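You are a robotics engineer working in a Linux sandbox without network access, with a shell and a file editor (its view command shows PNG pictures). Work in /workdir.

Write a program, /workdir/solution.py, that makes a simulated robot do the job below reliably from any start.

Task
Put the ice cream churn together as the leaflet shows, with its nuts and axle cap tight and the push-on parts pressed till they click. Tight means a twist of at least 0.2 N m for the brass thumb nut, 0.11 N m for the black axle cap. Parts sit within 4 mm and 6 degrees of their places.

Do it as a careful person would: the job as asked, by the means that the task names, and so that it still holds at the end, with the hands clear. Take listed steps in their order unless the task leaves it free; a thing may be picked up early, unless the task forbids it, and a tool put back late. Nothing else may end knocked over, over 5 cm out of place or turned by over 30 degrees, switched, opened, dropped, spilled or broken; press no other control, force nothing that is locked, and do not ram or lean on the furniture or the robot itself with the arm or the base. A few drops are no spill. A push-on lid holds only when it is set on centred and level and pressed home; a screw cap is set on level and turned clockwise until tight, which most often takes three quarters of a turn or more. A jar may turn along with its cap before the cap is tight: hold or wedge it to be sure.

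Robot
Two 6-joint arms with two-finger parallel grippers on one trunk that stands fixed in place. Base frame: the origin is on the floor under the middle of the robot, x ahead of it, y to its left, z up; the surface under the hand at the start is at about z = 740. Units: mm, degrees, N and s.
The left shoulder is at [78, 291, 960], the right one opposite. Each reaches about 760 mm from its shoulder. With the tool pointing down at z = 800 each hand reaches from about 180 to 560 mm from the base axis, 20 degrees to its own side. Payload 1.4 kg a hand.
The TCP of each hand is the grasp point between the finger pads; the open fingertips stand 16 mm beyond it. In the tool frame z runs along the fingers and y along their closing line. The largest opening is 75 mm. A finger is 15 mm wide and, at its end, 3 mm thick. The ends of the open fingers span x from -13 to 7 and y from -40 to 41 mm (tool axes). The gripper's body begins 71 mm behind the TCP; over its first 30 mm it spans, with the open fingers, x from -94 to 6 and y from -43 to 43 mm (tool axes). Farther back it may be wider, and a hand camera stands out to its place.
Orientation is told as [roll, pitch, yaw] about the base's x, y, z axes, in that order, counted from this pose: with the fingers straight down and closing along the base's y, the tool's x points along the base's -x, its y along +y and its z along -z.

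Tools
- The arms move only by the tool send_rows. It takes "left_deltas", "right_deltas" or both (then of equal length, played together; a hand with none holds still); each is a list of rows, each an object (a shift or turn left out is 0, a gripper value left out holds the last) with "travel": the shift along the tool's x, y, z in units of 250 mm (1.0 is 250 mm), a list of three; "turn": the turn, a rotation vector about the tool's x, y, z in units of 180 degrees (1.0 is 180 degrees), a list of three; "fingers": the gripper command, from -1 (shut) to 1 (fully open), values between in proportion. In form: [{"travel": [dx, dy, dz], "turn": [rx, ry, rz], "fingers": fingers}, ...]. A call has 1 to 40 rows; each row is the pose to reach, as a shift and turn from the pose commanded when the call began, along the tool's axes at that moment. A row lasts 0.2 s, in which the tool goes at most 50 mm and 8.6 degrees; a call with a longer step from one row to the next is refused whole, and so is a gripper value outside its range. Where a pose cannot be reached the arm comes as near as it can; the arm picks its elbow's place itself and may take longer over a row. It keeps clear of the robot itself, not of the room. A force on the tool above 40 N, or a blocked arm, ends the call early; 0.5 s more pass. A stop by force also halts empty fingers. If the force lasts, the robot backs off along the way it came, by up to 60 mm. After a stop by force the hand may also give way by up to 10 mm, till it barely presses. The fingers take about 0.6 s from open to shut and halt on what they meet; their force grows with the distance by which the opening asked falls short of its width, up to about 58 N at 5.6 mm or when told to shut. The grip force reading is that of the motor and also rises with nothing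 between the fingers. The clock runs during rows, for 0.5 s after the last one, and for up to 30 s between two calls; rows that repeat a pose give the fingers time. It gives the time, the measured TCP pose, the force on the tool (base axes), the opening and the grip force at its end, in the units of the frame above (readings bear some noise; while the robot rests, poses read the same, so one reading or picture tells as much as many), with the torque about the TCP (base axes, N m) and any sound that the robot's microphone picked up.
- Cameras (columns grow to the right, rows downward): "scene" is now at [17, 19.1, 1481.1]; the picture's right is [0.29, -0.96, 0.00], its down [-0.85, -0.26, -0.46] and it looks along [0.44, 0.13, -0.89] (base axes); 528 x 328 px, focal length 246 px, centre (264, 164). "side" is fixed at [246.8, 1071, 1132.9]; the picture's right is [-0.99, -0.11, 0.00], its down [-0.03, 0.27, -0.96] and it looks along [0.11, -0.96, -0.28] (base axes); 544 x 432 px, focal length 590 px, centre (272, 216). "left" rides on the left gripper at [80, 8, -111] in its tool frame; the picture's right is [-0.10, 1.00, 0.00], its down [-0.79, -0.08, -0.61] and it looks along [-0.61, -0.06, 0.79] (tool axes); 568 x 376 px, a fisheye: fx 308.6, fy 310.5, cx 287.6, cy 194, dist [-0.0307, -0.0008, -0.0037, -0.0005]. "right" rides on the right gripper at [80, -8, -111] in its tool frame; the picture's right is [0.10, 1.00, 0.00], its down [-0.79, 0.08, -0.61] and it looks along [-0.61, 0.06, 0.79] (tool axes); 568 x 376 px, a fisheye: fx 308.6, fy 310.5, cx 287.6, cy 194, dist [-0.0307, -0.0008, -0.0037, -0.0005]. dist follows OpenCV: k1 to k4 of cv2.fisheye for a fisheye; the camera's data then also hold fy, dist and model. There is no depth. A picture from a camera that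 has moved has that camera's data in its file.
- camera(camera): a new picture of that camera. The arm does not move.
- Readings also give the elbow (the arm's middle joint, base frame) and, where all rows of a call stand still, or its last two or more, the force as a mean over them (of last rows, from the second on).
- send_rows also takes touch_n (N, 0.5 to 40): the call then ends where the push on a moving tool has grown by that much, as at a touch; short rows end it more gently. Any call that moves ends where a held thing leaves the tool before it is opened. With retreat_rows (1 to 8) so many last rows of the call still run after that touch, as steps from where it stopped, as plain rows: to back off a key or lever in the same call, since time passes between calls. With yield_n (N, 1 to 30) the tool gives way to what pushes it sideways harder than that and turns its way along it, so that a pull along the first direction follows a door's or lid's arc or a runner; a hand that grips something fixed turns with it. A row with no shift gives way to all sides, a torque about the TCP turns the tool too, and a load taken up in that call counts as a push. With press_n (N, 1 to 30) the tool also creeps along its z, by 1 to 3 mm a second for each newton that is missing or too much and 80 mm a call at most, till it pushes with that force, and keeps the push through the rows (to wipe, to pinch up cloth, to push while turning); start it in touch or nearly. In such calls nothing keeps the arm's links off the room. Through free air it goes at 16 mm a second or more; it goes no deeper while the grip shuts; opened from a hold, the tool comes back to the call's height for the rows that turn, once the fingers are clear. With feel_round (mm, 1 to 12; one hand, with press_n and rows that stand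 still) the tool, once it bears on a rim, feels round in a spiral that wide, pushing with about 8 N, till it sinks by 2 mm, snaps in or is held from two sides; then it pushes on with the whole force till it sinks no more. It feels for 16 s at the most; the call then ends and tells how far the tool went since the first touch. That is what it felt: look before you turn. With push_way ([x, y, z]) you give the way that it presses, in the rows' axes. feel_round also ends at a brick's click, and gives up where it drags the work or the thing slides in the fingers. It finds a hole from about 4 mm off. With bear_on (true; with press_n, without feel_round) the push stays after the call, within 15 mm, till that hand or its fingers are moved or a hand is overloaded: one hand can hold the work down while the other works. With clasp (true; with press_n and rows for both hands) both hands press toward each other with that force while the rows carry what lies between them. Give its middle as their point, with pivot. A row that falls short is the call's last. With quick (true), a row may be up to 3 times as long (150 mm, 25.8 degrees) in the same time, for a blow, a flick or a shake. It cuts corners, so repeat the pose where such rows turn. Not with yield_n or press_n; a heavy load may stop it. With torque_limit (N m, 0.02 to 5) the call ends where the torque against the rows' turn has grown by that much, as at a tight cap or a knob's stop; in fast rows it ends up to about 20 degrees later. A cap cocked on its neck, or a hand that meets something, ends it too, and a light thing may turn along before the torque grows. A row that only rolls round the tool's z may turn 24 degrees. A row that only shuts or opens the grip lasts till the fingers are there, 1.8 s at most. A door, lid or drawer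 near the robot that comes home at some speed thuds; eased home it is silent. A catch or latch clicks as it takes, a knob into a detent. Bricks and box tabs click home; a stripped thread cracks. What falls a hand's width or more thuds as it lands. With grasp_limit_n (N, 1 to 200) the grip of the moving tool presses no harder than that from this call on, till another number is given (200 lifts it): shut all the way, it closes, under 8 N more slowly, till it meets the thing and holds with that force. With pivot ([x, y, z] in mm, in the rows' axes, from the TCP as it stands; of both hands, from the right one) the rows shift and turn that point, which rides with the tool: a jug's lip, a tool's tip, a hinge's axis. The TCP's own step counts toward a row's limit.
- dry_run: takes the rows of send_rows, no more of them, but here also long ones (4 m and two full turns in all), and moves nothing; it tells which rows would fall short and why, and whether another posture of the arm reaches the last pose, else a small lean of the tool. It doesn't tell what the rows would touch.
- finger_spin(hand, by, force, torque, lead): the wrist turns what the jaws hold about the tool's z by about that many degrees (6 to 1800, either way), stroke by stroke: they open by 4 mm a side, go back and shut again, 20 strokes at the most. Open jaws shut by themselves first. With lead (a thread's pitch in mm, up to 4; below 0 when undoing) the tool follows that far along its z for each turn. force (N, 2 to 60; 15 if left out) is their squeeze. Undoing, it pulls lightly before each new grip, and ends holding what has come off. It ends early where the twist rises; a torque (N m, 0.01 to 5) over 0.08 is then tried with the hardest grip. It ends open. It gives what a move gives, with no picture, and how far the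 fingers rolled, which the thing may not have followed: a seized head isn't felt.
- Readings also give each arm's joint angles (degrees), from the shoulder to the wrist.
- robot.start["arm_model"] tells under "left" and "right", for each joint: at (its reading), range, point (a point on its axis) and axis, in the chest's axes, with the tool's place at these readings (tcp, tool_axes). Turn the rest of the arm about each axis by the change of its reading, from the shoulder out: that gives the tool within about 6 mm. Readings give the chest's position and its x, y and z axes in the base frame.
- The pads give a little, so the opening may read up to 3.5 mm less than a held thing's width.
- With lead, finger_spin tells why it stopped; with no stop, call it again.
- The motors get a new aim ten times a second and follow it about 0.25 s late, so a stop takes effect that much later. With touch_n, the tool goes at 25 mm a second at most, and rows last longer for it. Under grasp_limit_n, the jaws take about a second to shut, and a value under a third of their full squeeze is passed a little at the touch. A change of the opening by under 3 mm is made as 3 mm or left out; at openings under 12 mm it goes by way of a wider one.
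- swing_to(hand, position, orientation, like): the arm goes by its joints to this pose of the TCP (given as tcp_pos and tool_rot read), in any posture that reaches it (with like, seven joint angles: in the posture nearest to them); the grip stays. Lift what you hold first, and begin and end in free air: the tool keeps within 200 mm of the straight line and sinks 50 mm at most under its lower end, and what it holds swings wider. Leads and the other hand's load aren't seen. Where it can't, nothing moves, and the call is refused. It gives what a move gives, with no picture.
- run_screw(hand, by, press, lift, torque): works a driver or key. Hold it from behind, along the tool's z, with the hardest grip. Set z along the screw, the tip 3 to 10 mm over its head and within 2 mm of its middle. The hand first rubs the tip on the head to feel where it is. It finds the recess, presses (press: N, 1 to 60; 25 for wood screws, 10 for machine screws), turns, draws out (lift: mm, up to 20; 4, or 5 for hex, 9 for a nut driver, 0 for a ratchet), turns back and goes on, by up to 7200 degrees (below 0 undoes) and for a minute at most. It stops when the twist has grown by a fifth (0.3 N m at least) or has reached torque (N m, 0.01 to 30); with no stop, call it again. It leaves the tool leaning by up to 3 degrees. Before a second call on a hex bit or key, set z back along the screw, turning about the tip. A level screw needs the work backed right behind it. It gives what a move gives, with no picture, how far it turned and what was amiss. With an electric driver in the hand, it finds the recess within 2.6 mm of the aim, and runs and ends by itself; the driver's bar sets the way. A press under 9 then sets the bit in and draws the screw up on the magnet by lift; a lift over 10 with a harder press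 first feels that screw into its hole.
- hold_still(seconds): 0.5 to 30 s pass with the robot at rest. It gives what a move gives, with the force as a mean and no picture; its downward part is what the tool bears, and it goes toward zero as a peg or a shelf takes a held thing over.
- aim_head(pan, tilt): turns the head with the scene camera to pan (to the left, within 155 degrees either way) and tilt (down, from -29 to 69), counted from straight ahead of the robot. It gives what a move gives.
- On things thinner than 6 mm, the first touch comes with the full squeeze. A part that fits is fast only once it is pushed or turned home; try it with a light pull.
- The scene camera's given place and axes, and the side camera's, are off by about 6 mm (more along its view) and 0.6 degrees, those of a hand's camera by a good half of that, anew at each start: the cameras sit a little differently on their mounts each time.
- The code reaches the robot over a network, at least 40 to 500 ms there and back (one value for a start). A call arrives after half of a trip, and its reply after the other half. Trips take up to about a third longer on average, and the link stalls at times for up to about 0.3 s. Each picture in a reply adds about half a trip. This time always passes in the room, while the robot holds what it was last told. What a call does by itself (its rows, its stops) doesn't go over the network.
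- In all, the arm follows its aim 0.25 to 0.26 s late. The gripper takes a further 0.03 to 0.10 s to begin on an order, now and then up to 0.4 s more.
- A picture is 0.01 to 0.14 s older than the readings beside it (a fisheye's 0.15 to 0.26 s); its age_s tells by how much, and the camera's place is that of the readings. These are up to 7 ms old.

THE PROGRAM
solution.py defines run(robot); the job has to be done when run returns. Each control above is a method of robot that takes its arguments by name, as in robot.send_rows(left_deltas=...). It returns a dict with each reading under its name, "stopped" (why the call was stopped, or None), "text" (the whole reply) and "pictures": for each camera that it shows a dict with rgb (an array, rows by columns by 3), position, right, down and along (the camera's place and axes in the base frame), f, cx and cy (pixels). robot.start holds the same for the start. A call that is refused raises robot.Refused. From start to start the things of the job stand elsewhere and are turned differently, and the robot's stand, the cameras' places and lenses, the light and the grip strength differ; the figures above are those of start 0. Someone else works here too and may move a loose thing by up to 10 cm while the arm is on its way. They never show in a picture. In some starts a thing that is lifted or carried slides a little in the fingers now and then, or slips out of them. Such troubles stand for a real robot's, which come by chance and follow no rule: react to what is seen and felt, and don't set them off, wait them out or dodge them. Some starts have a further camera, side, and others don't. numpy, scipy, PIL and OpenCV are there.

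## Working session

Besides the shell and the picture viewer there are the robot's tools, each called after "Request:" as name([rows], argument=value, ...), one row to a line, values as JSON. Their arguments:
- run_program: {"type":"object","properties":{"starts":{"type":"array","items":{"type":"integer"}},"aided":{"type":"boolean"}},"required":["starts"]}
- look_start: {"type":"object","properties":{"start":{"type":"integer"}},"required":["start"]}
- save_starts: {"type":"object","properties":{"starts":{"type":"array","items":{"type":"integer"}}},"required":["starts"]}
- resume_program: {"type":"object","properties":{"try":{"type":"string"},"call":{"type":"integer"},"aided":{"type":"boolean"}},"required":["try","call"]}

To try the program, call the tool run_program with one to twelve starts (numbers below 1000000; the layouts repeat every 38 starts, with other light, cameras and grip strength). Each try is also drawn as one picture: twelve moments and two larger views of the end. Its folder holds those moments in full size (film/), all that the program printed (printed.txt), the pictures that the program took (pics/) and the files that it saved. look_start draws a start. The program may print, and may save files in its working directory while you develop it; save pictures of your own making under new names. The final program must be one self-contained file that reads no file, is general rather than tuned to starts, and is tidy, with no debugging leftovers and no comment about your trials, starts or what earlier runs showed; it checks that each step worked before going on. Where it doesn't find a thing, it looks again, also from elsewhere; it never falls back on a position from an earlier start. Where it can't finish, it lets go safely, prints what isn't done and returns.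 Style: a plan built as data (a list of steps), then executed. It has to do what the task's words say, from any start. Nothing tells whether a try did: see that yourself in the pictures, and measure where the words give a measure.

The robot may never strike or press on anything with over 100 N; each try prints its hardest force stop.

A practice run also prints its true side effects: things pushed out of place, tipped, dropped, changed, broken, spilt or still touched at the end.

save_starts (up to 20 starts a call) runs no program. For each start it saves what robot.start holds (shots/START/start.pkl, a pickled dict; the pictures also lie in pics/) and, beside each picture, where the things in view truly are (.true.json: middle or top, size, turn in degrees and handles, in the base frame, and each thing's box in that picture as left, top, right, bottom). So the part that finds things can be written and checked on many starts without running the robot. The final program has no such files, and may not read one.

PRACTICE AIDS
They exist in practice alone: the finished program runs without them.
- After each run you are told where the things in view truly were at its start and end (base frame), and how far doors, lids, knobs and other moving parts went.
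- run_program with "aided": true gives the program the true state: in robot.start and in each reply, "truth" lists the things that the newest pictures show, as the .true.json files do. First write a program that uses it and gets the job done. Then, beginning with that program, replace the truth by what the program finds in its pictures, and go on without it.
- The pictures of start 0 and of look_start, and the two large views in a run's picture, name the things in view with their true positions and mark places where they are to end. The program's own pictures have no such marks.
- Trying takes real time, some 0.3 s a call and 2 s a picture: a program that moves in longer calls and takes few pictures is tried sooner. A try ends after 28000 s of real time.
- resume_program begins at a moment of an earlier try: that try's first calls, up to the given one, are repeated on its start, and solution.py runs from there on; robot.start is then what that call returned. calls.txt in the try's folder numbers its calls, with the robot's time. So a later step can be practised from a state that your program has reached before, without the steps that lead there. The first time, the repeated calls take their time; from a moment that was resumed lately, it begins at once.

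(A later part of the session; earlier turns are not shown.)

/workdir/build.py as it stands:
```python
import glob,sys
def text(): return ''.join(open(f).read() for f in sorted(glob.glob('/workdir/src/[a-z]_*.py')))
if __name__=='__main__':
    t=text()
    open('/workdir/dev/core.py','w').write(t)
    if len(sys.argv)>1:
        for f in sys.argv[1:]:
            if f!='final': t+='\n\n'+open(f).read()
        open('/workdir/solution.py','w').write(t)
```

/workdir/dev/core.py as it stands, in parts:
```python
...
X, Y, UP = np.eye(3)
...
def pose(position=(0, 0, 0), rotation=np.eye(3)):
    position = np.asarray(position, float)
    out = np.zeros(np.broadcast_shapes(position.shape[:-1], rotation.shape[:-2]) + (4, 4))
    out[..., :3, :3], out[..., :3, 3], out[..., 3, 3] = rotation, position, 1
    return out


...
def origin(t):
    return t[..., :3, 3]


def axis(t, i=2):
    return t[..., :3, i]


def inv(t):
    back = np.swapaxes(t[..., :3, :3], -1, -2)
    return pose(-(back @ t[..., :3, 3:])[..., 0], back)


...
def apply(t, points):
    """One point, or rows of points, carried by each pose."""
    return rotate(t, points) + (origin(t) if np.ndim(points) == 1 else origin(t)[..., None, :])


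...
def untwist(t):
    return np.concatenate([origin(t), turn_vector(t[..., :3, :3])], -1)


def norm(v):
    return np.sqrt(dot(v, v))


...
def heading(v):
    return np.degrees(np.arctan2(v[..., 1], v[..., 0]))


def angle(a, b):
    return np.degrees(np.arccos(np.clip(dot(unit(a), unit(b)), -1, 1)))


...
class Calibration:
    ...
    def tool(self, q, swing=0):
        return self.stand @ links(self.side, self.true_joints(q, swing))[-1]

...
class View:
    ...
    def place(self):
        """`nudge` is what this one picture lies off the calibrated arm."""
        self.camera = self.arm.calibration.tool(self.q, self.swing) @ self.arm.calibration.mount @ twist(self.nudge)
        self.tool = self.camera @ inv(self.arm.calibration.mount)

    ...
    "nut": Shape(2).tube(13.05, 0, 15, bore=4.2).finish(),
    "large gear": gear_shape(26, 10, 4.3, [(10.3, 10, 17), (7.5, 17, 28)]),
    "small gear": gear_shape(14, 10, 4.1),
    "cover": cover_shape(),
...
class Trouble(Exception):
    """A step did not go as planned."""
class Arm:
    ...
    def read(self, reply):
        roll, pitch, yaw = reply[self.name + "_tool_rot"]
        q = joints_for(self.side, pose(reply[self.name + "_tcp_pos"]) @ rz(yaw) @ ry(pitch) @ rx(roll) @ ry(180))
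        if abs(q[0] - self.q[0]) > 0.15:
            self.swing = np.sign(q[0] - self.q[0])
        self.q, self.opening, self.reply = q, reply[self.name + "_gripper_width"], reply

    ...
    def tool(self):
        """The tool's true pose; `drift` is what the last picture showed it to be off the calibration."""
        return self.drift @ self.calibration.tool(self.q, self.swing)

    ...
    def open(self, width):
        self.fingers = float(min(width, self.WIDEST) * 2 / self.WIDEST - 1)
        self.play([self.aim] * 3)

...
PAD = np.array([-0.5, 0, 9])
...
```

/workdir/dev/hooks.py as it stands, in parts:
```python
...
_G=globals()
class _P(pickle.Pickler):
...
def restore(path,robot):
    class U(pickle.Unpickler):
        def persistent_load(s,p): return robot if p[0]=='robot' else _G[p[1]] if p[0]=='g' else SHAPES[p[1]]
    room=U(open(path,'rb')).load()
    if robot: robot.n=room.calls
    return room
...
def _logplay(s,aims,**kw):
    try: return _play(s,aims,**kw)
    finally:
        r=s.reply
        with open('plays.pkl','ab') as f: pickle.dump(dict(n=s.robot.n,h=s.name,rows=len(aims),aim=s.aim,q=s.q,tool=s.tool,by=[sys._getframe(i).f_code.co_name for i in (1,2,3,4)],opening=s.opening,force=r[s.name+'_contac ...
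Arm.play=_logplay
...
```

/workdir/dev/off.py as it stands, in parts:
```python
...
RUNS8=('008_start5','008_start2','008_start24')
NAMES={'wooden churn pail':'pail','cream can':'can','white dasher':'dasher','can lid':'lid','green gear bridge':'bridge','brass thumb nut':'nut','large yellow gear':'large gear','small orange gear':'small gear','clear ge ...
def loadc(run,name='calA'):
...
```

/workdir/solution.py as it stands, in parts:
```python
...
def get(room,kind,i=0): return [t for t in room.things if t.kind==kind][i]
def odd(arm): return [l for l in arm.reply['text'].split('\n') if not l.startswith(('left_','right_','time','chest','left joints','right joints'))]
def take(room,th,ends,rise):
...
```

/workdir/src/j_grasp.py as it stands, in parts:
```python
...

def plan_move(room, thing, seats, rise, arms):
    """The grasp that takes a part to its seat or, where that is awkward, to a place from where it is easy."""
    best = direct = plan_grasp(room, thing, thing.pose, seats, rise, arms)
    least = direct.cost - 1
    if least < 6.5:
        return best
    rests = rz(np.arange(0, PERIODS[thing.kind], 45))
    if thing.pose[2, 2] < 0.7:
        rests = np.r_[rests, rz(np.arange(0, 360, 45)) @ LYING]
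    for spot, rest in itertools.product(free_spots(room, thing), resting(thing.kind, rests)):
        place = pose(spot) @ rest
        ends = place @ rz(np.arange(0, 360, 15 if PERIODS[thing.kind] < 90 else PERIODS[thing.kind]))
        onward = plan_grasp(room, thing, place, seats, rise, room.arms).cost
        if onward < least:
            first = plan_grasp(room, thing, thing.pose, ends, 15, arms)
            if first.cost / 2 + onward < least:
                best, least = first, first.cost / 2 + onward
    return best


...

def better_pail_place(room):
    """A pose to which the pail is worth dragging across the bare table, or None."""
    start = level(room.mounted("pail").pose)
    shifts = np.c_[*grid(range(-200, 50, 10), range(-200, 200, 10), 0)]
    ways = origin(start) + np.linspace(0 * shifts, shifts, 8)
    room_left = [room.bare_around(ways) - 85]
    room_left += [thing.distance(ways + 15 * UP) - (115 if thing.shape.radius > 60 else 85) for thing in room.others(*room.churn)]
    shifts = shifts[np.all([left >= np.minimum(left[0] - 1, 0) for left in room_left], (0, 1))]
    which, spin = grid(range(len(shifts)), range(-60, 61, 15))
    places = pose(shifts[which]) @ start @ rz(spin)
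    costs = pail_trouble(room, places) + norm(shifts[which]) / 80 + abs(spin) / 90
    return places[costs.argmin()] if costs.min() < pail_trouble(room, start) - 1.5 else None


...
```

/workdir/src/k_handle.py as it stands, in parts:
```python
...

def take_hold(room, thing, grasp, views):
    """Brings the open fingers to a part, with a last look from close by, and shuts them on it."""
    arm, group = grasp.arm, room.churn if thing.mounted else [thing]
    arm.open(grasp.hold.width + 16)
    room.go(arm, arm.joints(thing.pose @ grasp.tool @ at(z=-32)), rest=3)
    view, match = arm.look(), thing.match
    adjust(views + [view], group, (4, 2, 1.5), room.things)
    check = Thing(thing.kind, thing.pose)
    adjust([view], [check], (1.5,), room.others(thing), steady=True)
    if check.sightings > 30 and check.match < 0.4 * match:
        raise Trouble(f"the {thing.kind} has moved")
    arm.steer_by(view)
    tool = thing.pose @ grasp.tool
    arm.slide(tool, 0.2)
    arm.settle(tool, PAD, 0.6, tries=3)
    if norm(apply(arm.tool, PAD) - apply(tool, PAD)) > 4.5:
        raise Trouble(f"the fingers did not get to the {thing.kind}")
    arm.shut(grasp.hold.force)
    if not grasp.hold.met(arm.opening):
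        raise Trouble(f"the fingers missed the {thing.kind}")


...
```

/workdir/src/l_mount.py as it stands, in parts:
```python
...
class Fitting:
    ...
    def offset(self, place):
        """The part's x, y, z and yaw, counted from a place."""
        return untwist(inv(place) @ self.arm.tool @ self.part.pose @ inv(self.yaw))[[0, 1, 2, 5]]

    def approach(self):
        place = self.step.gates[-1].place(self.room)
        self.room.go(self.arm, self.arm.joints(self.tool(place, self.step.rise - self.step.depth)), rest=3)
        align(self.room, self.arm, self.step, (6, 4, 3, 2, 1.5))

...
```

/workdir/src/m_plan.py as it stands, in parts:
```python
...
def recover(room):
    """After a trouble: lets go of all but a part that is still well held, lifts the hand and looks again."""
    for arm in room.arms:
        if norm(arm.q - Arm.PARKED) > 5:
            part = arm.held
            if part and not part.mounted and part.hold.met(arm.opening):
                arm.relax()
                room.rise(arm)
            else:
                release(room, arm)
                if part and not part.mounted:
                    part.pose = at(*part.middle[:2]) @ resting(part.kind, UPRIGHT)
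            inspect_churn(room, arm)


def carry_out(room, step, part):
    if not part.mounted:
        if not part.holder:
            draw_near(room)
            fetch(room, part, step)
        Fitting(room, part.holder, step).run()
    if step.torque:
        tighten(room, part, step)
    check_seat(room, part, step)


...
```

```bash
cd /workdir; cat > dev/main.py <<'E'
import traceback
_S={}
def log(*a):
    r=_S['robot']
    with open('log.txt','a') as f: print('%4d %5.0f'%(r.n,r.t),*a,file=f)
def tr(kind,near=None):
    w={'can':'cream can','lid':'can lid','large gear':'yellow gear','small gear':'orange gear','crank':'green crank'}.get(kind,kind)
    L=[t for t in _S['robot'].truth or [] if t['name'].endswith(w)]
    if near is not None: L=sorted(L,key=lambda t:norm(np.array(t['centre'])-near))[:1]
    return ' '.join('T(%d %d %d y%d t%d)'%(*t['centre'],t['yaw'],t['tilt']) for t in L)
def world(th): return th.holder.tool@th.pose if th.holder else th.pose
def desc(th):
    p=world(th); m=apply(p,th.shape.centre)
    return '%s (%.1f %.1f %.1f y%.0f t%.1f m%.2f) %s'%(th.kind,*m,heading(axis(p,0)),angle(axis(p),UP),th.match,tr(th.kind,m))
def odd(r): return [l for l in r['text'].split('\n') if not l.startswith(('left_','right_','time','chest','left joints','right joints','head','camera','picture'))]
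class Spy:
    def __init__(s,robot): s.r=robot; s.n=0; s.start=robot.start; s.Refused=robot.Refused; s.truth=robot.start.get('truth'); s.t=0
    def __getattr__(s,k):
        f=getattr(s.r,k)
        def g(**kw):
            r=f(**kw); s.n+=1; s.t=r.get('time',s.t)
            if r.get('truth'): s.truth=r['truth']
            o=[l for l in odd(r) if k!='camera' or 'heard' in l]
            if o: log('      said',str(o)[:200])
            return r
        return g
def wrap_(owner,name,before=None,after=None):
    f=getattr(owner,name) if owner else _G[name]
    def g(*a,**k):
        if before: before(*a,**k)
        r=f(*a,**k)
        if after: after(r,*a,**k)
        return r
    setattr(owner,name,g) if owner else _G.__setitem__(name,g)
def _gr(g): return 'none' if not g.arm else '%s cost %.1f hold %s tilt %.0f'%(g.arm.name,g.cost,g.hold.point,angle(axis(g.tool),-UP))
def _save(name,room):
    room.calls=_S['robot'].n
    with open('s%d.pkl'%room.calls,'wb') as f: _P(f).dump(room)
    log('==',name,'cpu %.0f'%time.process_time())
wrap_(None,'survey',None,lambda r,room:[log('  ',desc(t)) for t in room.things])
wrap_(None,'carry_out',lambda room,step,part:_save('%d %s'%(PLAN.index(step),step.part),room))
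wrap_(None,'recover',lambda room:log(' recover'))
wrap_(None,'plan_move',None,lambda g,room,th,seats,*a:log(' plan',_gr(g),'direct' if g.ends is seats else g.arm and 'relay %s'%origin(g.ends[0])))
wrap_(None,'inspect',None,lambda r,room,arm,th,*a:log(' inspect',desc(th)))
wrap_(None,'inspect_churn',None,lambda r,room,arm:log(' churn',*[desc(t) for t in room.churn if t.kind=='pail' or t is _S.get('part')]))
wrap_(None,'take_hold',None,lambda r,room,th,g,v:log(' hold',desc(th),'off',apply(inv(g.arm.tool)@th.pose@g.tool,PAD)-PAD,g.arm.opening))
wrap_(None,'pick',None,lambda r,room,th,g,v:log(' picked',untwist(inv(g.tool@pose(PAD))@inv(inv(g.tool))@th.pose@g.tool@pose(PAD)).round(1),'far %.1f m %.2f'%(th.farther,th.match)))
wrap_(None,'release',lambda room,arm:log(' release',arm.held and desc(arm.held)))
wrap_(None,'better_pail_place',None,lambda r,room:r is None or log(' drag to',origin(r),heading(axis(r,0)).round()))
def _f0(room,th,v): _S['p']=th.pose
def _f1(r,room,th,v):
    d=untwist(inv(_S['p']@th.frame)@th.pose@th.frame)
    if norm(d[:3])>.5 or norm(d[3:])>1.5: log('    follow',d.round(1),'m %.2f'%th.match)
wrap_(None,'follow',_f0,_f1)
def _run0(s): _S['part']=s.part; _save('fit '+s.part.kind,s.room)
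wrap_(Fitting,'run',_run0)
wrap_(Fitting,'approach',None,lambda r,s:log(' approach',desc(s.part),'drift',untwist(inv(s.arm.calibration.tool(s.arm.q,s.arm.swing))@s.arm.tool).round(1),'q',s.arm.q.round()))
wrap_(Fitting,'seek',lambda s,g:_S.update(gate=g.place(s.room)))
wrap_(Fitting,'poke',None,lambda r,s,p:log('  poke aim',untwist(inv(_S['gate'])@p)[[0,1,5]].round(1),'got',s.offset(_S['gate']).round(1),'tilt %.1f m %.2f'%(angle(axis(world(s.part)),UP),s.part.match),tr(s.part.kind,origin(p))))
wrap_(Fitting,'lower',None,lambda r,s,p,h:log('  lower',h,s.offset(p).round(1)))
wrap_(Arm,'bear',None,lambda r,s,f:f!=2.5 and log('   bear',f,origin(world(s.held)).round(1),s.reply[s.name+'_contact_force'],s.opening))
def _st0(arm,place,tools,twists,torque): _S['k']=len(twists)
wrap_(None,'stroke',_st0,lambda r,arm,place,tools,twists,torque:log('  stroke',r,' '.join('%d'%(100*t) for t in twists[_S['k']:]),tr(_S['part'].kind,origin(place)),tr('pail')))
def _ti(s,*a):
    Exception.__init__(s,*a); log('!! trouble',*a,[f.name for f in traceback.extract_stack()[-9:-1] if f.name!='g'])
Trouble.__init__=_ti
_run=run
def run(robot):
    robot=_S['robot']=Spy(robot)
    if RESUME:
        path=RESUME
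        def Room_(robot):
            room=restore(path,robot)
            for a in room.arms: a.read(robot.start)
            return room
        _G['survey']=lambda room:None; room=Room_(robot); keep=Room
        class Fake:
            def __new__(c,robot): _G['Room']=keep; return room
        _G['Room']=Fake; del PLAN[:len(room.churn)-1]
    try: _run(robot)
    except BaseException: log(traceback.format_exc()); print(traceback.format_exc()[-700:])
    log('END cpu %.0f'%time.process_time())
RESUME=None
E
python3 build.py dev/hooks.py dev/main.py; python3 -c "
import solution"; python3 -m pyflakes dev/core.py 2>&1 | head
```

```text
python3.13: No module named pyflakes
```

Request:
run_program(starts=[29,0,5], aided=true)

```text
start 29: the program ran to its end; ended at 3134 s after 1439 calls; force stops 0; side effects: none; picture: runs/031_start29/film.png
truly, at the start (base frame, mm): wooden churn pail middle [401.0, 6.0, 815.0], turned 128.0 degrees; cream can middle [488.0, 393.0, 798.0], turned -74.0 degrees; white dasher middle [522.0, 278.0, 817.0], turned -74.0 degrees; can lid middle [411.0, 308.0, 759.0], turned -74.0 degrees; green gear bridge middle [258.0, 271.0, 773.0], turned 115.0 degrees; large yellow gear middle [356.0, -224.0, 762.0], turned -92.0 degrees; brass thumb nut middle [255.0, -281.0, 755.0], turned -50.0 degrees; brass thumb nut middle [513.0, -399.0, 755.0], turned 68.0 degrees; small orange gear middle [276.0, -354.0, 753.0], turned -92.0 degrees; clear gear cover middle [356.0, -323.0, 757.0], turned -92.0 degrees; green crank middle [435.0, -248.0, 760.0], turned -2.0 degrees; black axle cap middle [444.0, -398.0, 756.0], turned -7.0 degrees; red crank grip middle [588.0, -237.0, 751.0], turned -90.0 degrees; blue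 gear board middle [379.0, -293.0, 745.0], turned -92.0 degrees; grey can board middle [419.0, 310.0, 747.0], turned -74.0 degrees
truly, at the end (base frame, mm): wooden churn pail middle [403.0, 1.0, 815.0], turned 126.0 degrees; cream can middle [402.0, 2.0, 800.0], turned -138.0 degrees; white dasher middle [402.0, 4.0, 823.0], turned -115.0 degrees; can lid middle [401.0, 3.0, 855.0], turned 173.0 degrees; green gear bridge middle [403.0, 2.0, 895.0], turned 126.0 degrees; large yellow gear middle [355.0, -224.0, 762.0], turned -92.0 degrees; brass thumb nut middle [350.0, 74.0, 885.0], turned -153.0 degrees; brass thumb nut middle [455.0, -71.0, 885.0], turned 96.0 degrees; small orange gear middle [275.0, -354.0, 753.0], turned -92.0 degrees; clear gear cover middle [354.0, -323.0, 757.0], turned -92.0 degrees; green crank middle [434.0, -249.0, 760.0], turned -2.0 degrees; black axle cap middle [442.0, -399.0, 756.0], turned -8.0 degrees; red crank grip middle [588.0, -237.0, 751.0], turned -90.0 degrees; blue gear board middle [378.0, -293.0, 745.0], turned -92.0 degrees; grey can board middle [419.0, 310.0, 747.0], turned -74.0 degrees
can: the churn is not where it was
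dasher: the dasher has moved
lid: the churn is not where it was
lid: the churn is not where it was
lid: the churn is not where it was
nut: the nut does not go on
nut: the pail is not where it was
nut: the pail is not where it was
nut: the pail is not where it was
nut: the pail is not where it was
nut: the pail is not where it was
Stopped: the nut could not be fitted. Not done: nut, small gear, large gear, cover, crank, cap, grip.

start 0: the program ran to its end; ended at 5024 s after 2799 calls; force stops 0; side effects: none; picture: runs/031_start0/film.png
truly, at the start (base frame, mm): wooden churn pail middle [435.0, 212.0, 815.0], turned 180.0 degrees; cream can middle [455.0, 529.0, 798.0], turned -80.0 degrees; white dasher middle [475.0, 411.0, 817.0], turned -80.0 degrees; can lid middle [369.0, 453.0, 759.0], turned -80.0 degrees; green gear bridge middle [236.0, 437.0, 775.0], turned -81.0 degrees; large yellow gear middle [225.0, -57.0, 762.0], turned -121.0 degrees; brass thumb nut middle [210.0, -155.0, 755.0], turned -62.0 degrees; brass thumb nut middle [261.0, -257.0, 750.0], turned -64.0 degrees; small orange gear middle [453.0, -222.0, 753.0], turned 143.0 degrees; clear gear cover middle [312.0, -157.0, 757.0], turned 85.0 degrees; green crank middle [392.0, -75.0, 760.0], turned 2.0 degrees; black axle cap middle [395.0, -182.0, 756.0], turned -88.0 degrees; red crank grip middle [594.0, -170.0, 752.0], turned -159.0 degrees; blue gear board middle [338.0, -124.0, 745.0], turned -88.0 degrees; grey can board middle [376.0, 454.0, 747.0], turned -80.0 degrees; churn leaflet middle [707.0, 176.0, 873.0], turned -79.0 degrees
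truly, at the end (base frame, mm): wooden churn pail middle [306.0, 90.0, 815.0], turned 175.0 degrees; cream can middle [306.0, 90.0, 800.0], turned -131.0 degrees; white dasher middle [306.0, 90.0, 823.0], turned -125.0 degrees; can lid middle [305.0, 91.0, 855.0], turned -158.0 degrees; green gear bridge middle [306.0, 90.0, 895.0], turned -5.0 degrees; large yellow gear middle [225.0, -57.0, 762.0], turned -121.0 degrees; brass thumb nut middle [217.0, 98.0, 885.0], turned -172.0 degrees; brass thumb nut middle [396.0, 81.0, 885.0], turned 142.0 degrees; small orange gear middle [453.0, -222.0, 753.0], turned 143.0 degrees; clear gear cover middle [312.0, -157.0, 757.0], turned 85.0 degrees; green crank middle [392.0, -75.0, 760.0], turned 2.0 degrees; black axle cap middle [395.0, -182.0, 756.0], turned -88.0 degrees; red crank grip middle [594.0, -170.0, 752.0], turned -159.0 degrees; grey can board middle [376.0, 454.0, 747.0], turned -80.0 degrees
can: the can does not go on
nut: the nut does not go on
nut: the nut does not go on
nut: the nut does not go on
nut: the nut is not on its seat
nut: the pail is not where it was
nut: the nut does not go on
nut: the pail is not where it was
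nut: the pail is not where it was
nut: the pail is not where it was
nut: the pail is not where it was
nut: the pail is not where it was
Stopped: the nut could not be fitted. Not done: nut, small gear, large gear, cover, crank, cap, grip.

start 5: the program ran to its end; ended at 2432 s after 1241 calls; force stops 0; side effects: churn can is still touched; picture: runs/031_start5/film.png
truly, at the start (base frame, mm): wooden churn pail middle [401.0, 103.0, 815.0], turned -115.0 degrees; cream can middle [466.0, 512.0, 798.0], turned -81.0 degrees; white dasher middle [558.0, 309.0, 809.0], turned -52.0 degrees; can lid middle [379.0, 438.0, 759.0], turned -81.0 degrees; green gear bridge middle [279.0, 376.0, 779.0], turned -78.0 degrees; large yellow gear middle [277.0, -248.0, 762.0], turned 67.0 degrees; brass thumb nut middle [243.0, -150.0, 755.0], turned -151.0 degrees; brass thumb nut middle [293.0, -168.0, 755.0], turned 169.0 degrees; small orange gear middle [415.0, -244.0, 753.0], turned 49.0 degrees; clear gear cover middle [354.0, -239.0, 757.0], turned -92.0 degrees; green crank middle [434.0, -164.0, 760.0], turned -2.0 degrees; black axle cap middle [431.0, -298.0, 756.0], turned 80.0 degrees; red crank grip middle [584.0, -58.0, 751.0], turned 73.0 degrees; blue gear board middle [377.0, -209.0, 745.0], turned -92.0 degrees; grey can board middle [387.0, 439.0, 747.0], turned -81.0 degrees
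truly, at the end (base frame, mm): wooden churn pail middle [347.0, 49.0, 815.0], turned -117.0 degrees; cream can middle [163.0, 512.0, 965.0], turned -31.0 degrees; white dasher middle [558.0, 309.0, 809.0], turned -52.0 degrees; can lid middle [379.0, 438.0, 759.0], turned -81.0 degrees; green gear bridge middle [279.0, 376.0, 779.0], turned -78.0 degrees; large yellow gear middle [277.0, -248.0, 762.0], turned 67.0 degrees; brass thumb nut middle [243.0, -150.0, 755.0], turned -151.0 degrees; brass thumb nut middle [293.0, -168.0, 755.0], turned 169.0 degrees; small orange gear middle [415.0, -244.0, 753.0], turned 49.0 degrees; clear gear cover middle [354.0, -239.0, 757.0], turned -92.0 degrees; green crank middle [434.0, -164.0, 760.0], turned -2.0 degrees; black axle cap middle [431.0, -298.0, 756.0], turned 80.0 degrees; red crank grip middle [584.0, -58.0, 751.0], turned 73.0 degrees; grey can board middle [387.0, 439.0, 747.0], turned -81.0 degrees; blue gear board middle [377.0, -209.0, 745.0], turned -92.0 degrees
can: the can does not go on
can: the can does not go on
can: the can does not go on
can: the can does not go on
can: the can has slipped
can: the can does not go on
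Stopped: the can could not be fitted. Not done: can, dasher, lid, bridge, nut, nut, small gear, large gear, cover, crank, cap, grip.
```

```bash
cd /workdir; cut -c1-190 runs/031_start29/log.txt | grep -v '   bear' | head -170
```

```text
  50   101    leaflet (706.5 68.0 875.0 y0 t0.0 m0.00) 
  50   101    pail (401.2 6.4 814.3 y128 t0.0 m0.55) T(401 6 815 y128 t0)
  50   101    bridge (257.5 272.3 771.5 y115 t16.4 m0.54) T(258 271 773 y115 t16)
  50   101    large gear (356.4 -224.9 759.6 y6 t2.9 m0.25) T(356 -224 762 y-92 t0)
  50   101    crank (435.8 -248.6 759.5 y-92 t0.2 m0.48) T(435 -248 760 y-2 t0)
  50   101    nut (254.5 -282.3 755.6 y9 t2.4 m0.54) T(255 -281 755 y-50 t0)
  50   101    nut (514.6 -400.5 755.3 y-11 t1.1 m0.50) T(513 -399 755 y68 t0)
  50   101    small gear (276.2 -355.3 753.2 y6 t0.4 m0.29) T(276 -354 753 y-92 t0)
  50   101    grip (589.5 -237.4 750.4 y-94 t82.2 m0.57) T(588 -237 751 y-90 t89)
  50   101    lid (410.5 308.9 760.0 y1 t0.1 m0.67) T(411 308 759 y-74 t0)
  50   101    can (487.7 394.5 797.6 y-8 t0.2 m0.48) T(488 393 798 y-74 t0)
  50   101    dasher (521.6 279.2 817.4 y17 t0.1 m0.44) T(522 278 817 y-74 t0)
  50   101    cap (445.0 -399.7 754.7 y7 t12.7 m0.62) T(444 -398 756 y-7 t0)
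  50   101    cover (355.8 -323.8 756.2 y-92 t1.0 m0.41) T(356 -323 757 y-92 t0)
  50   101 == 0 can cpu 32
  50   101  plan left cost 2.0 hold (0, 40.5, 94) tilt 15 direct
  58   147  inspect can (486.9 394.9 798.5 y-8 t0.1 m0.62) T(488 393 798 y-74 t0)
  58   147  plan left cost 2.0 hold (0, 40.5, 94) tilt 15 direct
  66   165  hold can (486.9 394.8 798.4 y-8 t0.1 m0.61) T(492 392 799 y-78 t1) off [ 2.41 -0.36 -0.22] 3.6
  68   168  picked [ 1.9 -0.1 -0.8 -0.2 -0.3  0.9] far 0.4 m 0.22
  68   168 == fit can cpu 33
  71   174     follow [ 0.1 -0.1  1.4 -0.7 -0.4  0.6] m 0.29
  71   174  approach can (398.7 9.2 904.5 y-68 t0.5 m0.29) T(399 8 905 y-136 t1) drift [-0.3 -0.6  0.6  0.2 -0.  -0. ] q [ 45.  35.  62.  71.  84. -26.]
  75   185   lower 6.0 [ 3.2 -0.4  3.1  0.1]
  81   200 !! trouble the churn is not where it was ['carry_out', 'run', 'seek', 'poke', 'align']
  81   200  recover
  90   221  churn pail (401.2 6.2 814.2 y128 t0.2 m0.56) T(401 6 815 y128 t0)
  90   221 == 0 can cpu 35
  90   221 == fit can cpu 35
  92   225  approach can (398.1 7.4 906.2 y-67 t1.2 m0.32) T(398 6 907 y-136 t2) drift [-0.4 -0.3  0.8  0.1 -0.   0. ] q [ 45.  37.  58.  74.  83. -25.]
  97   238   lower 6.0 [ 3.2 -0.4  3.8  0.2]
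 104   254   poke aim [-0.  -0.1  0. ] got [ 1.8  0.  -4.2 -0. ] tilt 0.4 m 0.29 T(401 6 801 y-136 t1)
 109   264  release can (399.9 6.8 799.0 y-67 t0.3 m0.26) T(400 6 801 y-136 t1)
 119   284  churn pail (401.0 7.1 814.4 y128 t0.2 m0.59) T(401 6 815 y128 t0) can (400.2 7.8 800.7 y-67 t0.2 m0.68) T(400 7 800 y-136 t0)
 119   284 == 1 dasher cpu 36
 119   284  plan left cost 2.0 hold (0, 0, 79) tilt 15 direct
 126   300  inspect dasher (521.2 279.5 818.1 y17 t0.0 m0.55) T(522 278 817 y-74 t0)
 126   300  plan left cost 2.0 hold (0, 0, 79) tilt 15 direct
 129   308 !! trouble the dasher has moved ['persist', 'carry_out', 'fetch', 'pick', 'take_hold']
 129   308  recover
 129   308  release None
 138   327  churn pail (400.7 6.7 814.7 y128 t0.1 m0.60) T(401 6 815 y128 t0) can (400.1 7.3 800.8 y-67 t0.2 m0.66) T(400 7 800 y-136 t0)
 138   327 == 1 dasher cpu 39
 138   327  plan left cost 2.0 hold (0, 0, 79) tilt 15 direct
 146   346  inspect dasher (521.5 280.1 817.6 y17 t0.1 m0.55) T(522 278 817 y-74 t0)
 146   346  plan left cost 2.0 hold (0, 0, 79) tilt 15 direct
 154   365  hold dasher (521.2 279.9 817.7 y17 t0.1 m0.53) T(522 278 818 y-74 t0) off [1.45 0.5  1.54] 12.6
 156   368  picked [ 0.8  0.1  1.1  0.3 -0.2  0.1] far -1.5 m 0.52
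 156   368 == fit dasher cpu 40
 158   373  approach dasher (402.0 11.4 932.2 y-22 t0.2 m0.59) T(402 11 932 y-112 t0) drift [-0.2 -1.3 -0.2  0.2 -0.   0.1] q [40. 38. 59. 69. 91. -1.]
 159   375   lower 6.0 [-0.3 -0.6  3.1  0.1]
 166   392   poke aim [-0. -0.  0.] got [ -2.3  -0.2 -13.5  -0.2] tilt 1.5 m 0.58 T(400 8 906 y-112 t2)
 170   402   lower -94 [  1.1   0.  -94.   -0.2]
 175   411     follow [-0.4 -0.1  0.6  0.   0.8  0. ] m 0.51
 175   411  release dasher (399.1 8.6 823.2 y-22 t0.7 m0.51) T(399 9 823 y-113 t0)
 185   432  churn pail (400.8 6.8 814.5 y128 t0.2 m0.57) T(401 6 815 y128 t0) dasher (398.5 9.5 824.4 y-22 t0.1 m0.56) T(399 9 823 y-113 t0)
 185   432 == 2 lid cpu 43
 185   432  plan left cost 1.8 hold (0, 0, 16.5) tilt 15 direct
 192   447  inspect lid (410.4 309.1 760.6 y1 t0.3 m0.60) T(411 308 759 y-74 t0)
 192   447  plan left cost 1.8 hold (0, 0, 16.5) tilt 15 direct
 201   469  hold lid (410.1 309.1 760.7 y1 t0.1 m0.58) T(413 307 759 y-73 t0) off [-0.6   1.59  0.03] 24.9
 203   472  picked [-0.3 -0.1  0.2 -0.6 -0.5  0.3] far -0.1 m 0.59
 203   472 == fit lid cpu 44
 206   479     follow [ 0.5  0.2 -0.5  0.2  0.3 -0.1] m 0.46
 206   479  approach lid (399.1 8.1 916.7 y-112 t0.3 m0.46) T(399 7 915 y174 t0) drift [ 0.1 -2.8  0.1  0.  -0.1  0.2] q [40. 38. 64. 65. 90. -1.]
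 209   493   lower 6.0 [-1.3 -1.5  6.7 -0.3]
 214   504   poke aim [-0.1 -0.   0. ] got [ -2.3   1.8 -10.8   0. ] tilt 1.0 m 0.58 T(398 11 893 y-141 t1)
 218   520   lower 6.0 [-0.8 -1.1  5.8 -0.2]
 225   535 !! trouble the churn is not where it was ['carry_out', 'run', 'seek', 'poke', 'align']
 225   535  recover
 235   564  churn pail (400.9 6.8 814.7 y128 t0.1 m0.53) T(401 6 815 y128 t0)
 235   564 == 2 lid cpu 45
 235   564 == fit lid cpu 45
 237   568  approach lid (399.8 6.8 915.3 y-112 t0.4 m0.47) T(400 6 913 y174 t0) drift [-0.4 -0.5 -0.1 -0.1 -0.  -0. ] q [40. 38. 64. 64. 91. -2.]
 240   582   lower 6.0 [1.6 1.6 6.6 0.4]
 248   601   poke aim [-0.2  0.1  0. ] got [ -1.6   1.9 -11.6   0.1] tilt 1.0 m 0.57 T(398 10 892 y-142 t1)
 252   617   lower 6.0 [-0.  -0.7  4.3 -0.2]
 258   629 !! trouble the churn is not where it was ['carry_out', 'run', 'seek', 'poke', 'align']
 258   629  recover
 267   650  churn pail (401.1 6.9 814.8 y128 t0.1 m0.58) T(401 6 815 y128 t0)
 267   650 == 2 lid cpu 47
 267   650 == fit lid cpu 47
 269   655  approach lid (400.4 10.4 917.7 y-112 t0.1 m0.48) T(400 9 915 y175 t0) drift [-0.2 -0.   0.1  0.1 -0.  -0.1] q [40. 38. 64. 65. 91. -1.]
 272   669   lower 6.0 [0.1 0.2 6.  0.4]
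 280   687   poke aim [0. 0. 0.] got [-3.7 -0.2 -9.8  0.1] tilt 0.8 m 0.56 T(397 8 894 y-141 t1)
 284   704   lower 6.0 [-1.   0.1  5.1  0.3]
 292   721 !! trouble the churn is not where it was ['carry_out', 'run', 'seek', 'poke', 'align']
 292   721  recover
 300   739  churn pail (401.1 6.8 814.3 y128 t0.2 m0.56) T(401 6 815 y128 t0)
 300   739 == 2 lid cpu 49
 300   739 == fit lid cpu 49
 302   745  approach lid (400.9 7.8 917.3 y-112 t0.4 m0.46) T(401 7 916 y174 t0) drift [-0.1 -0.4  0.5 -0.  -0.  -0. ] q [40. 39. 63. 65. 91. -1.]
 305   759   lower 6.0 [1.  0.4 6.6 0.3]
 313   776   poke aim [ 0.  -0.2  0. ] got [ -1.5   1.1 -10.2   0.1] tilt 1.1 m 0.57 T(399 10 894 y-140 t1)
 317   792   lower 6.0 [-1.3  1.6  6.6  0.2]
 325   808   poke aim [0.1 0.  0. ] got [-1.1 -0.1 -4.7 -0. ] tilt 0.6 m 0.60 T(400 8 856 y174 t1)
 330   818  release lid (399.9 8.4 856.9 y-112 t0.1 m0.60) T(400 8 855 y174 t0)
 341   841  churn pail (400.9 6.8 814.6 y128 t0.1 m0.55) T(401 6 815 y128 t0) lid (399.8 8.4 857.5 y-112 t0.3 m0.65) T(400 7 855 y174 t0)
 341   841 == 3 bridge cpu 52
 341   841  plan left cost 3.9 hold (36, 0, 22) tilt 30 direct
 348   855  inspect bridge (256.1 272.1 772.4 y115 t16.3 m0.55) T(257 271 772 y115 t16)
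 348   855  plan left cost 3.9 hold (36, 0, 22) tilt 30 direct
 354   869  hold bridge (255.9 272.0 772.4 y115 t16.1 m0.56) T(257 271 772 y115 t16) off [-0.31  0.15  0.04] 7.3
 356   873  picked [-0.5  0.1 -0.2 -0.7  0.6 -0.2] far -0.3 m 0.66
 356   873 == fit bridge cpu 53
 358   877  approach bridge (397.0 12.1 920.2 y128 t2.0 m0.70) T(397 11 921 y128 t2) drift [-0.3  0.9  0.  -0.2 -0.  -0.1] q [23. 31. 86. 65. 61. 86.]
 359   880   lower 6.0 [ 3.2 -0.9  3.9 -0.1]
 367   897   poke aim [-0.2 -0.1 -0. ] got [ 1.3 -0.8 -5.7 -0.1] tilt 1.2 m 0.68 T(401 7 909 y128 t1)
 368   900   lower -18 [ -0.1  -0.8 -15.3   0.1]
 373   911  release bridge (401.1 8.4 894.2 y128 t0.4 m0.65) T(401 7 895 y128 t0)
 383   930  churn pail (400.9 6.7 814.6 y128 t0.2 m0.63) T(401 6 815 y128 t0) bridge (401.1 8.3 894.5 y128 t0.1 m0.55) T(401 7 895 y128 t0)
 383   930 == 4 nut cpu 55
 383   930  plan right cost 2.5 hold (0, 0, 9) tilt 10 direct
 391   948  inspect nut (255.2 -281.8 757.5 y9 t1.0 m0.52) T(255 -281 755 y-50 t0)
 391   948  plan right cost 2.5 hold (0, 0, 9) tilt 10 direct
 399   966  hold nut (255.2 -281.9 757.4 y9 t1.4 m0.49) T(255 -281 755 y-50 t0) off [ 0.84 -0.13 -0.3 ] 25.8
 401   969  picked [ 0.4  0.  -0.7  0.4 -2.3  0.1] far 2.0 m 0.29
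 401   969 == fit nut cpu 56
 404   976     follow [ 0.2  0.1 -0.2 -0.8  1.7 -0.2] m 0.41
 404   976  approach nut (348.0 73.9 910.0 y-82 t1.6 m0.41) T(347 74 908 y-142 t3) drift [ 1.5 -0.5  0.4  0.1  0.2 -0.2] q [43. 43. 62. 72. 78. 97.]
 405   978   lower 6.0 [-1.8  0.7  5.8 -0.1]
 413   998   poke aim [4.  0.1 0. ] got [ 2.8 -0.5  0.9 -0.5] tilt 0.4 m 0.37 T(344 80 898 y-142 t2)
 423  1023     follow [ 0.6 -0.1 -0.5 -0.6 -2.  -0.2] m 0.32
 423  1023   poke aim [0.3 0.2 0. ] got [ 1.   0.1 -3.6  0.2] tilt 1.9 m 0.32 T(346 77 893 y-140 t0)
 423  1023  release nut (345.0 78.6 894.2 y-82 t1.9 m0.32) T(346 77 893 y-140 t0)
 448  1076   stroke (180, False) 6 5 3 6 5 4 1 6 5 3 2 6 3 4 6 T(346 77 892 y42 t0) T(401 6 815 y128 t0)
 472  1123   stroke (180, False) 6 1 4 -2 5 4 7 6 3 4 2 1 6 8 6 T(346 77 892 y-136 t0) T(401 6 815 y128 t0)
 495  1167   stroke (180, False) 6 2 4 2 2 6 3 3 5 1 5 5 7 2 5 T(346 77 891 y45 t0) T(401 6 815 y128 t0)
 519  1213   stroke (180, False) 6 7 4 6 5 6 4 5 5 8 10 4 4 3 7 T(346 77 890 y-135 t0) T(401 6 815 y128 t0)
 543  1260   stroke (180, False) 2 6 4 2 6 2 0 3 5 4 7 3 3 7 5 T(346 77 890 y45 t0) T(401 6 815 y128 t0)
 566  1305   stroke (180, False) 5 4 6 5 5 7 2 3 0 2 3 4 2 6 4 T(346 77 889 y-135 t0) T(401 6 815 y128 t0)
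 589  1350   stroke (180, False) 6 2 7 2 7 1 8 4 5 7 4 7 1 4 5 T(346 77 889 y45 t0) T(401 6 815 y128 t0)
 613  1397   stroke (180, False) 2 4 7 4 4 5 6 6 5 3 8 3 4 6 5 T(346 77 888 y-134 t0) T(401 6 815 y128 t0)
 636  1442   stroke (180, False) 6 2 6 0 10 2 -1 5 2 5 3 4 8 4 1 T(346 77 887 y45 t0) T(401 6 815 y128 t0)
 659  1487   stroke (180, False) 5 6 6 5 7 5 4 6 8 5 9 7 8 7 8 T(346 78 887 y-134 t0) T(401 6 815 y128 t0)
 682  1532   stroke (180, False) 4 5 5 3 9 1 7 4 5 4 2 3 5 1 6 T(346 78 886 y46 t0) T(401 6 815 y128 t0)
 705  1577   stroke (180, False) 5 8 4 4 4 6 5 4 7 6 6 0 7 6 7 T(346 78 885 y-134 t0) T(401 6 815 y127 t0)
 717  1601   stroke (21, True) 18 28 40 42 T(346 78 885 y-153 t0) T(401 6 815 y127 t0)
 717  1601  release None
 727  1618  churn pail (400.7 6.8 814.5 y128 t0.2 m0.56) T(401 6 815 y127 t0) nut (345.8 78.4 886.1 y127 t0.3 m0.45) T(346 78 885 y-153 t0)
 727  1618 == 5 nut cpu 61
 727  1618  plan right cost 2.3 hold (0, 0, 9) tilt 5 direct
 735  1636  inspect nut (513.2 -400.5 757.5 y0 t0.4 m0.41) T(513 -399 755 y68 t0)
 735  1636  plan right cost 2.3 hold (0, 0, 9) tilt 5 direct
 743  1656  hold nut (513.5 -400.5 757.5 y0 t0.7 m0.39) T(511 -400 756 y68 t1) off [-0.87 -0.92 -1.66] 25.8
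 745  1659  picked [ 0.4  0.  -0.9  0.1 -2.6  0. ] far 1.6 m 0.27
 745  1659 == fit nut cpu 61
 748  1667  approach nut (459.0 -66.1 912.2 y-143 t1.3 m0.36) T(459 -66 912 y-77 t5) drift [-0.  -1.   1.4  0.1  0.  -0.1] q [22. 43. 60. 76. 82. 92.]
 749  1670   lower 6.0 [-0.2 -0.4  3.6 -0.2]
 757  1692     follow [-0.2  0.1  0.6 -0.1  0.3 -0. ] m 0.34
 757  1692   poke aim [ 4.  -0.2  0. ] got [ 5.8  2.5 -0.5 -0.2] tilt 0.8 m 0.34 T(450 -61 898 y-77 t3)
 767  1717     follow [ 0.8 -0.1 -1.1  0.4 -2.3  0.1] m 0.32
 767  1717   poke aim [-0.1 -0.1  0. ] got [ 1.3  0.8 -3.2  0.1] tilt 2.5 m 0.32 T(456 -65 893 y-77 t0)
 777  1741   poke aim [0.4 0.3 0. ] got [ 1.6  0.5 -3.6  0.3] tilt 1.5 m 0.39 T(456 -65 893 y-78 t0)
 787  1765   poke aim [0.9 0.3 0. ] got [-0.5  0.7 -4.2  0.6] tilt 1.2 m 0.35 T(456 -65 893 y-78 t0)
 797  1787   poke aim [0.6 0.4 0. ] got [-0.4  0.6 -4.   0.2] tilt 1.6 m 0.35 T(456 -66 893 y-79 t0)
 804  1804   poke aim [0.3 0.5 0. ] got [-0.4  0.7 -4.   0.3] tilt 1.7 m 0.31 T(456 -66 893 y-80 t0)
 814  1828   poke aim [0.3 0.5 0. ] got [-0.3  0.6 -4.   0.4] tilt 0.4 m 0.31 T(456 -66 893 y-80 t0)
 824  1849   poke aim [0.1 0.4 0. ] got [-0.4  0.7 -4.1  0.3] tilt 0.4 m 0.31 T(456 -67 893 y-80 t0)
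 834  1870   poke aim [-0.   0.5  0. ] got [-0.3  0.7 -3.9  0.3] tilt 1.0 m 0.32 T(456 -67 893 y-81 t0)
 844  1894   poke aim [-2.   0.4  0. ] got [-0.4  0.9 -4.1  0.3] tilt 1.7 m 0.31 T(456 -67 893 y-81 t0)
 854  1919   poke aim [-2.   0.4  0. ] got [-2.5  2.   0.7 -0.1] tilt 0.4 m 0.37 T(456 -70 897 y-82 t2)
 864  1942   poke aim [0.1 0.6 0. ] got [-0.5  0.7 -3.8 -0.2] tilt 0.4 m 0.35 T(456 -67 893 y-82 t0)
 874  1965     follow [ 0.3  0.1 -0.5  0.3 -1.2  0. ] m 0.34
 874  1965   poke aim [-0.   0.6  0. ] got [-0.3  0.6 -3.3 -0.3] tilt 1.6 m 0.34 T(456 -68 893 y-82 t0)
 883  1988   poke aim [-0.1  0.6  0. ] got [ 0.5  0.6 -2.3  0. ] tilt 1.0 m 0.35 T(456 -68 893 y-82 t0)
 893  2011   poke aim [-0.1  0.6  0. ] got [-0.1  0.6 -3.   0.2] tilt 0.8 m 0.36 T(456 -68 893 y-82 t0)
 903  2034   poke aim [-0.   0.6  0. ] got [-0.3  0.7 -3.2 -0.1] tilt 0.7 m 0.38 T(456 -68 893 y-82 t0)
 913  2058   poke aim [-0.   0.6  0. ] got [-0.2  0.5 -3.   0.2] tilt 0.8 m 0.37 T(456 -68 893 y-82 t0)
 923  2084   poke aim [-0.1  0.6  0. ] got [ 0.2  0.7 -2.5  0.2] tilt 0.9 m 0.41 T(456 -68 893 y-82 t0)
```

```bash
cd /workdir; for s in 29 0 5; do ls -l --time-style=full-iso runs/031_start$s/*.pkl | awk '{print $7,$9}' | sort | cut -c1-8,19- | sed 's/runs.031_start//' | tr '\n' ' '; echo; echo; done; ls runs/031_start0/pics | wc -l; sed -n 425,450p runs/031_start29/calls.txt; du -sh runs/031*
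```

```text
09:26:09 29/s50.pkl 09:26:44 29/s68.pkl 09:27:35 29/s90.pkl 09:28:28 29/s119.pkl 09:28:56 29/s138.pkl 09:29:25 29/s156.pkl 09:30:32 29/s185.pkl 09:30:57 29/s203.pkl 09:32:52 29/s235.pkl 09:34:22 29/s267.pkl 09:36:07 29/s300.pkl 09:38:11 29/s341.pkl 09:38:34 29/s356.pkl 09:39:44 29/s383.pkl 09:40:16 29/s401.pkl 09:56:50 29/s727.pkl 09:57:27 29/s745.pkl 10:13:27 29/s1033.pkl 10:30:03 29/fits.pkl 10:32:26 29/plays.pkl 

09:26:06 0/s50.pkl 09:27:25 0/s97.pkl 09:35:04 0/s337.pkl 09:36:02 0/s367.pkl 09:36:26 0/s385.pkl 09:37:22 0/s416.pkl 09:37:47 0/s433.pkl 09:39:05 0/s467.pkl 09:39:32 0/s484.pkl 09:40:58 0/s528.pkl 09:41:41 0/s547.pkl 09:54:40 0/s804.pkl 10:09:39 0/s1072.pkl 10:23:16 0/s1322.pkl 10:43:53 0/s1769.pkl 10:46:13 0/s1858.pkl 10:47:04 0/s1884.pkl 10:47:30 0/s1902.pkl 10:58:31 0/s2162.pkl 11:19:21 0/fits.pkl 11:22:03 0/plays.pkl 

09:26:08 5/s50.pkl 09:27:29 5/s98.pkl 09:34:25 5/s310.pkl 09:42:09 5/s531.pkl 09:49:45 5/s748.pkl 09:57:57 5/s986.pkl 09:58:13 5/s997.pkl 09:58:41 5/s1014.pkl 10:07:00 5/fits.pkl 10:07:08 5/plays.pkl 

836
425 1027.5 s send_rows
426 1030.3 s send_rows
427 1035.0 s send_rows
428 1036.7 s send_rows
429 1040.5 s send_rows
430 1041.1 s camera
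431 1043.3 s send_rows
432 1046.0 s send_rows
433 1048.6 s send_rows
434 1050.4 s send_rows
435 1052.2 s send_rows
436 1054.2 s send_rows
437 1056.0 s send_rows
438 1057.7 s send_rows
439 1059.5 s send_rows
440 1061.3 s send_rows
441 1063.1 s send_rows
442 1064.9 s send_rows
443 1066.6 s send_rows
444 1068.4 s send_rows
445 1070.2 s send_rows
446 1071.9 s send_rows
447 1073.8 s send_rows
448 1075.5 s send_rows
449 1076.9 s send_rows
450 1078.6 s send_rows
195M	runs/031_start0
125M	runs/031_start29
92M	runs/031_start5
```

```bash
cd /workdir; cut -c1-170 runs/031_start5/log.txt | grep -v '   bear' | sed -n 15,50p; grep -n 'trouble' runs/031_start29/log.txt | tail -6
```

```text
  50    93 == 0 can cpu 34
  50    93  drag to [341.33  31.64 739.85] 65.0
  57   138  churn pail (401.1 101.7 814.2 y65 t0.1 m0.58) T(401 103 815 y-115 t0)
  66   158  hold pail (401.3 101.7 814.5 y65 t0.1 m0.55) T(402 101 815 y-118 t0) off [-0.43 -0.74  1.17] 8.7
  72   171  release None
  81   188  churn pail (347.9 48.5 814.5 y64 t0.1 m0.59) T(347 49 815 y-117 t0)
  81   188  plan left cost 1.9 hold (0, 40.5, 94) tilt 15 direct
  88   204  inspect can (465.6 512.2 799.0 y5 t0.2 m0.51) T(466 512 798 y-81 t0)
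  88   204  plan left cost 1.9 hold (0, 40.5, 94) tilt 15 direct
  96   221  hold can (465.9 512.0 799.1 y5 t0.2 m0.63) T(468 511 798 y-83 t1) off [-1.09 -0.   -0.93] 3.6
  98   223  picked [-1.3 -0.3 -0.6 -0.3  0.7  0.7] far 0.2 m 0.35
  98   223 == fit can cpu 37
 101   231  approach can (346.9 51.6 910.6 y-56 t0.6 m0.40) T(347 52 911 y-144 t0) drift [-0.3 -0.2  0.   0.  -0.  -0. ] q [44. 19. 86. 65. 85. -8.]
 105   241   lower 6.0 [-0.4  4.1  3.5  0.1]
 113   258   poke aim [ 0.  -0.2  0. ] got [ 1.3  2.2 -4.1 -0. ] tilt 0.9 m 0.47 T(347 50 800 y-144 t0)
 123   275   poke aim [0.3 0.6 0. ] got [ 0.1  2.6 -4.1 -0.1] tilt 0.6 m 0.46 T(346 50 800 y-144 t0)
 131   290   poke aim [0.3 1.  0. ] got [ 1.1  2.3 -3.8  0.1] tilt 0.5 m 0.47 T(346 50 800 y-144 t0)
 141   309     follow [-0.  -0.1 -0.7 -0.3 -0.6 -0. ] m 0.52
 141   309   poke aim [0.2 1.  0. ] got [ 0.2  1.7 -3.   0. ] tilt 0.3 m 0.52 T(346 50 800 y-144 t0)
 151   329   poke aim [0.3 1.  0. ] got [ 0.3  2.2 -2.6 -0. ] tilt 0.4 m 0.76 T(347 50 800 y-144 t0)
 160   347   poke aim [0.3 1.2 0. ] got [ 0.6  1.8 -2.9 -0. ] tilt 0.3 m 0.75 T(347 50 800 y-144 t0)
 166   357   poke aim [0.3 1.2 0. ] got [ 1.4  1.9 -2.8  0.1] tilt 0.3 m 0.76 T(347 50 800 y-144 t0)
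 173   370   poke aim [0.3 0.9 0. ] got [ 0.5  1.8 -2.9 -0.2] tilt 0.4 m 0.75 T(346 49 800 y-145 t0)
 179   380   poke aim [0.3 0.6 0. ] got [ 0.   1.6 -3.  -0.3] tilt 0.3 m 0.75 T(346 49 800 y-145 t0)
 189   398   poke aim [-0.3 -1.9  0. ] got [ 0.4  1.4 -2.7 -0.2] tilt 0.7 m 0.73 T(347 49 800 y-145 t1)
 199   416   poke aim [-0.3 -1.9  0. ] got [ 0.3 -0.6 -2.7 -0.2] tilt 0.6 m 0.71 T(349 49 800 y-144 t1)
 205   426   poke aim [-0.8 -2.1  0. ] got [ 0.  -0.1 -2.7 -0.1] tilt 0.6 m 0.72 T(348 49 800 y-144 t0)
 213   440   poke aim [-0.7 -2.6  0. ] got [-1.7 -5.9  5.2 -0.1] tilt 1.0 m 0.67 T(352 45 808 y-144 t1)
 216   445   poke aim [-0.7 -2.6  0. ] got [-1.6 -6.   5.1 -0.1] tilt 1.0 m 0.67 T(352 45 808 y-144 t1)
 224   464   poke aim [-0.8 -2.6  0. ] got [-2.6 -6.4  5.2 -0.1] tilt 1.0 m 0.65 T(352 44 808 y-144 t1)
 230   478   poke aim [-0.7 -2.6  0. ] got [ 0.2  0.  -2.6 -0. ] tilt 0.7 m 0.70 T(348 49 800 y-144 t1)
 240   497   poke aim [-0.7 -2.6  0. ] got [ 0.2  1.4 -2.5 -0.1] tilt 0.9 m 0.70 T(347 49 800 y-144 t1)
 247   509   poke aim [-0.8 -2.6  0. ] got [-2.5 -5.6  5.3 -0.1] tilt 0.9 m 0.68 T(351 45 808 y-144 t1)
 252   521   poke aim [-0.7 -2.6  0. ] got [ 0.2  1.2 -2.6 -0. ] tilt 0.8 m 0.72 T(347 49 800 y-144 t1)
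 258   532   poke aim [-0.8 -2.6  0. ] got [-0.6 -0.  -2.8 -0. ] tilt 0.6 m 0.70 T(348 48 800 y-144 t0)
 268   552   poke aim [-0.8 -2.6  0. ] got [-0.5  0.1 -2.9  0.2] tilt 0.5 m 0.67 T(348 48 800 y-144 t0)
196:1025  2310 !! trouble the pail is not where it was ['run', 'run', 'persist', 'recover', 'inspect_churn', 'seek_out']
223:1374  3007 !! trouble the pail is not where it was ['run', 'persist', 'carry_out', 'check_seat', 'inspect_churn', 'seek_out']
226:1395  3048 !! trouble the pail is not where it was ['run', 'run', 'persist', 'recover', 'inspect_churn', 'seek_out']
229:1416  3087 !! trouble the pail is not where it was ['run', 'run', 'persist', 'recover', 'inspect_churn', 'seek_out']
232:1437  3125 !! trouble the pail is not where it was ['run', 'run', 'persist', 'recover', 'inspect_churn', 'seek_out']
233:1437  3125 !! trouble the nut could not be fitted ['_run_module_as_main', '_run_code', '<module>', 'run', 'run', 'persist']
```

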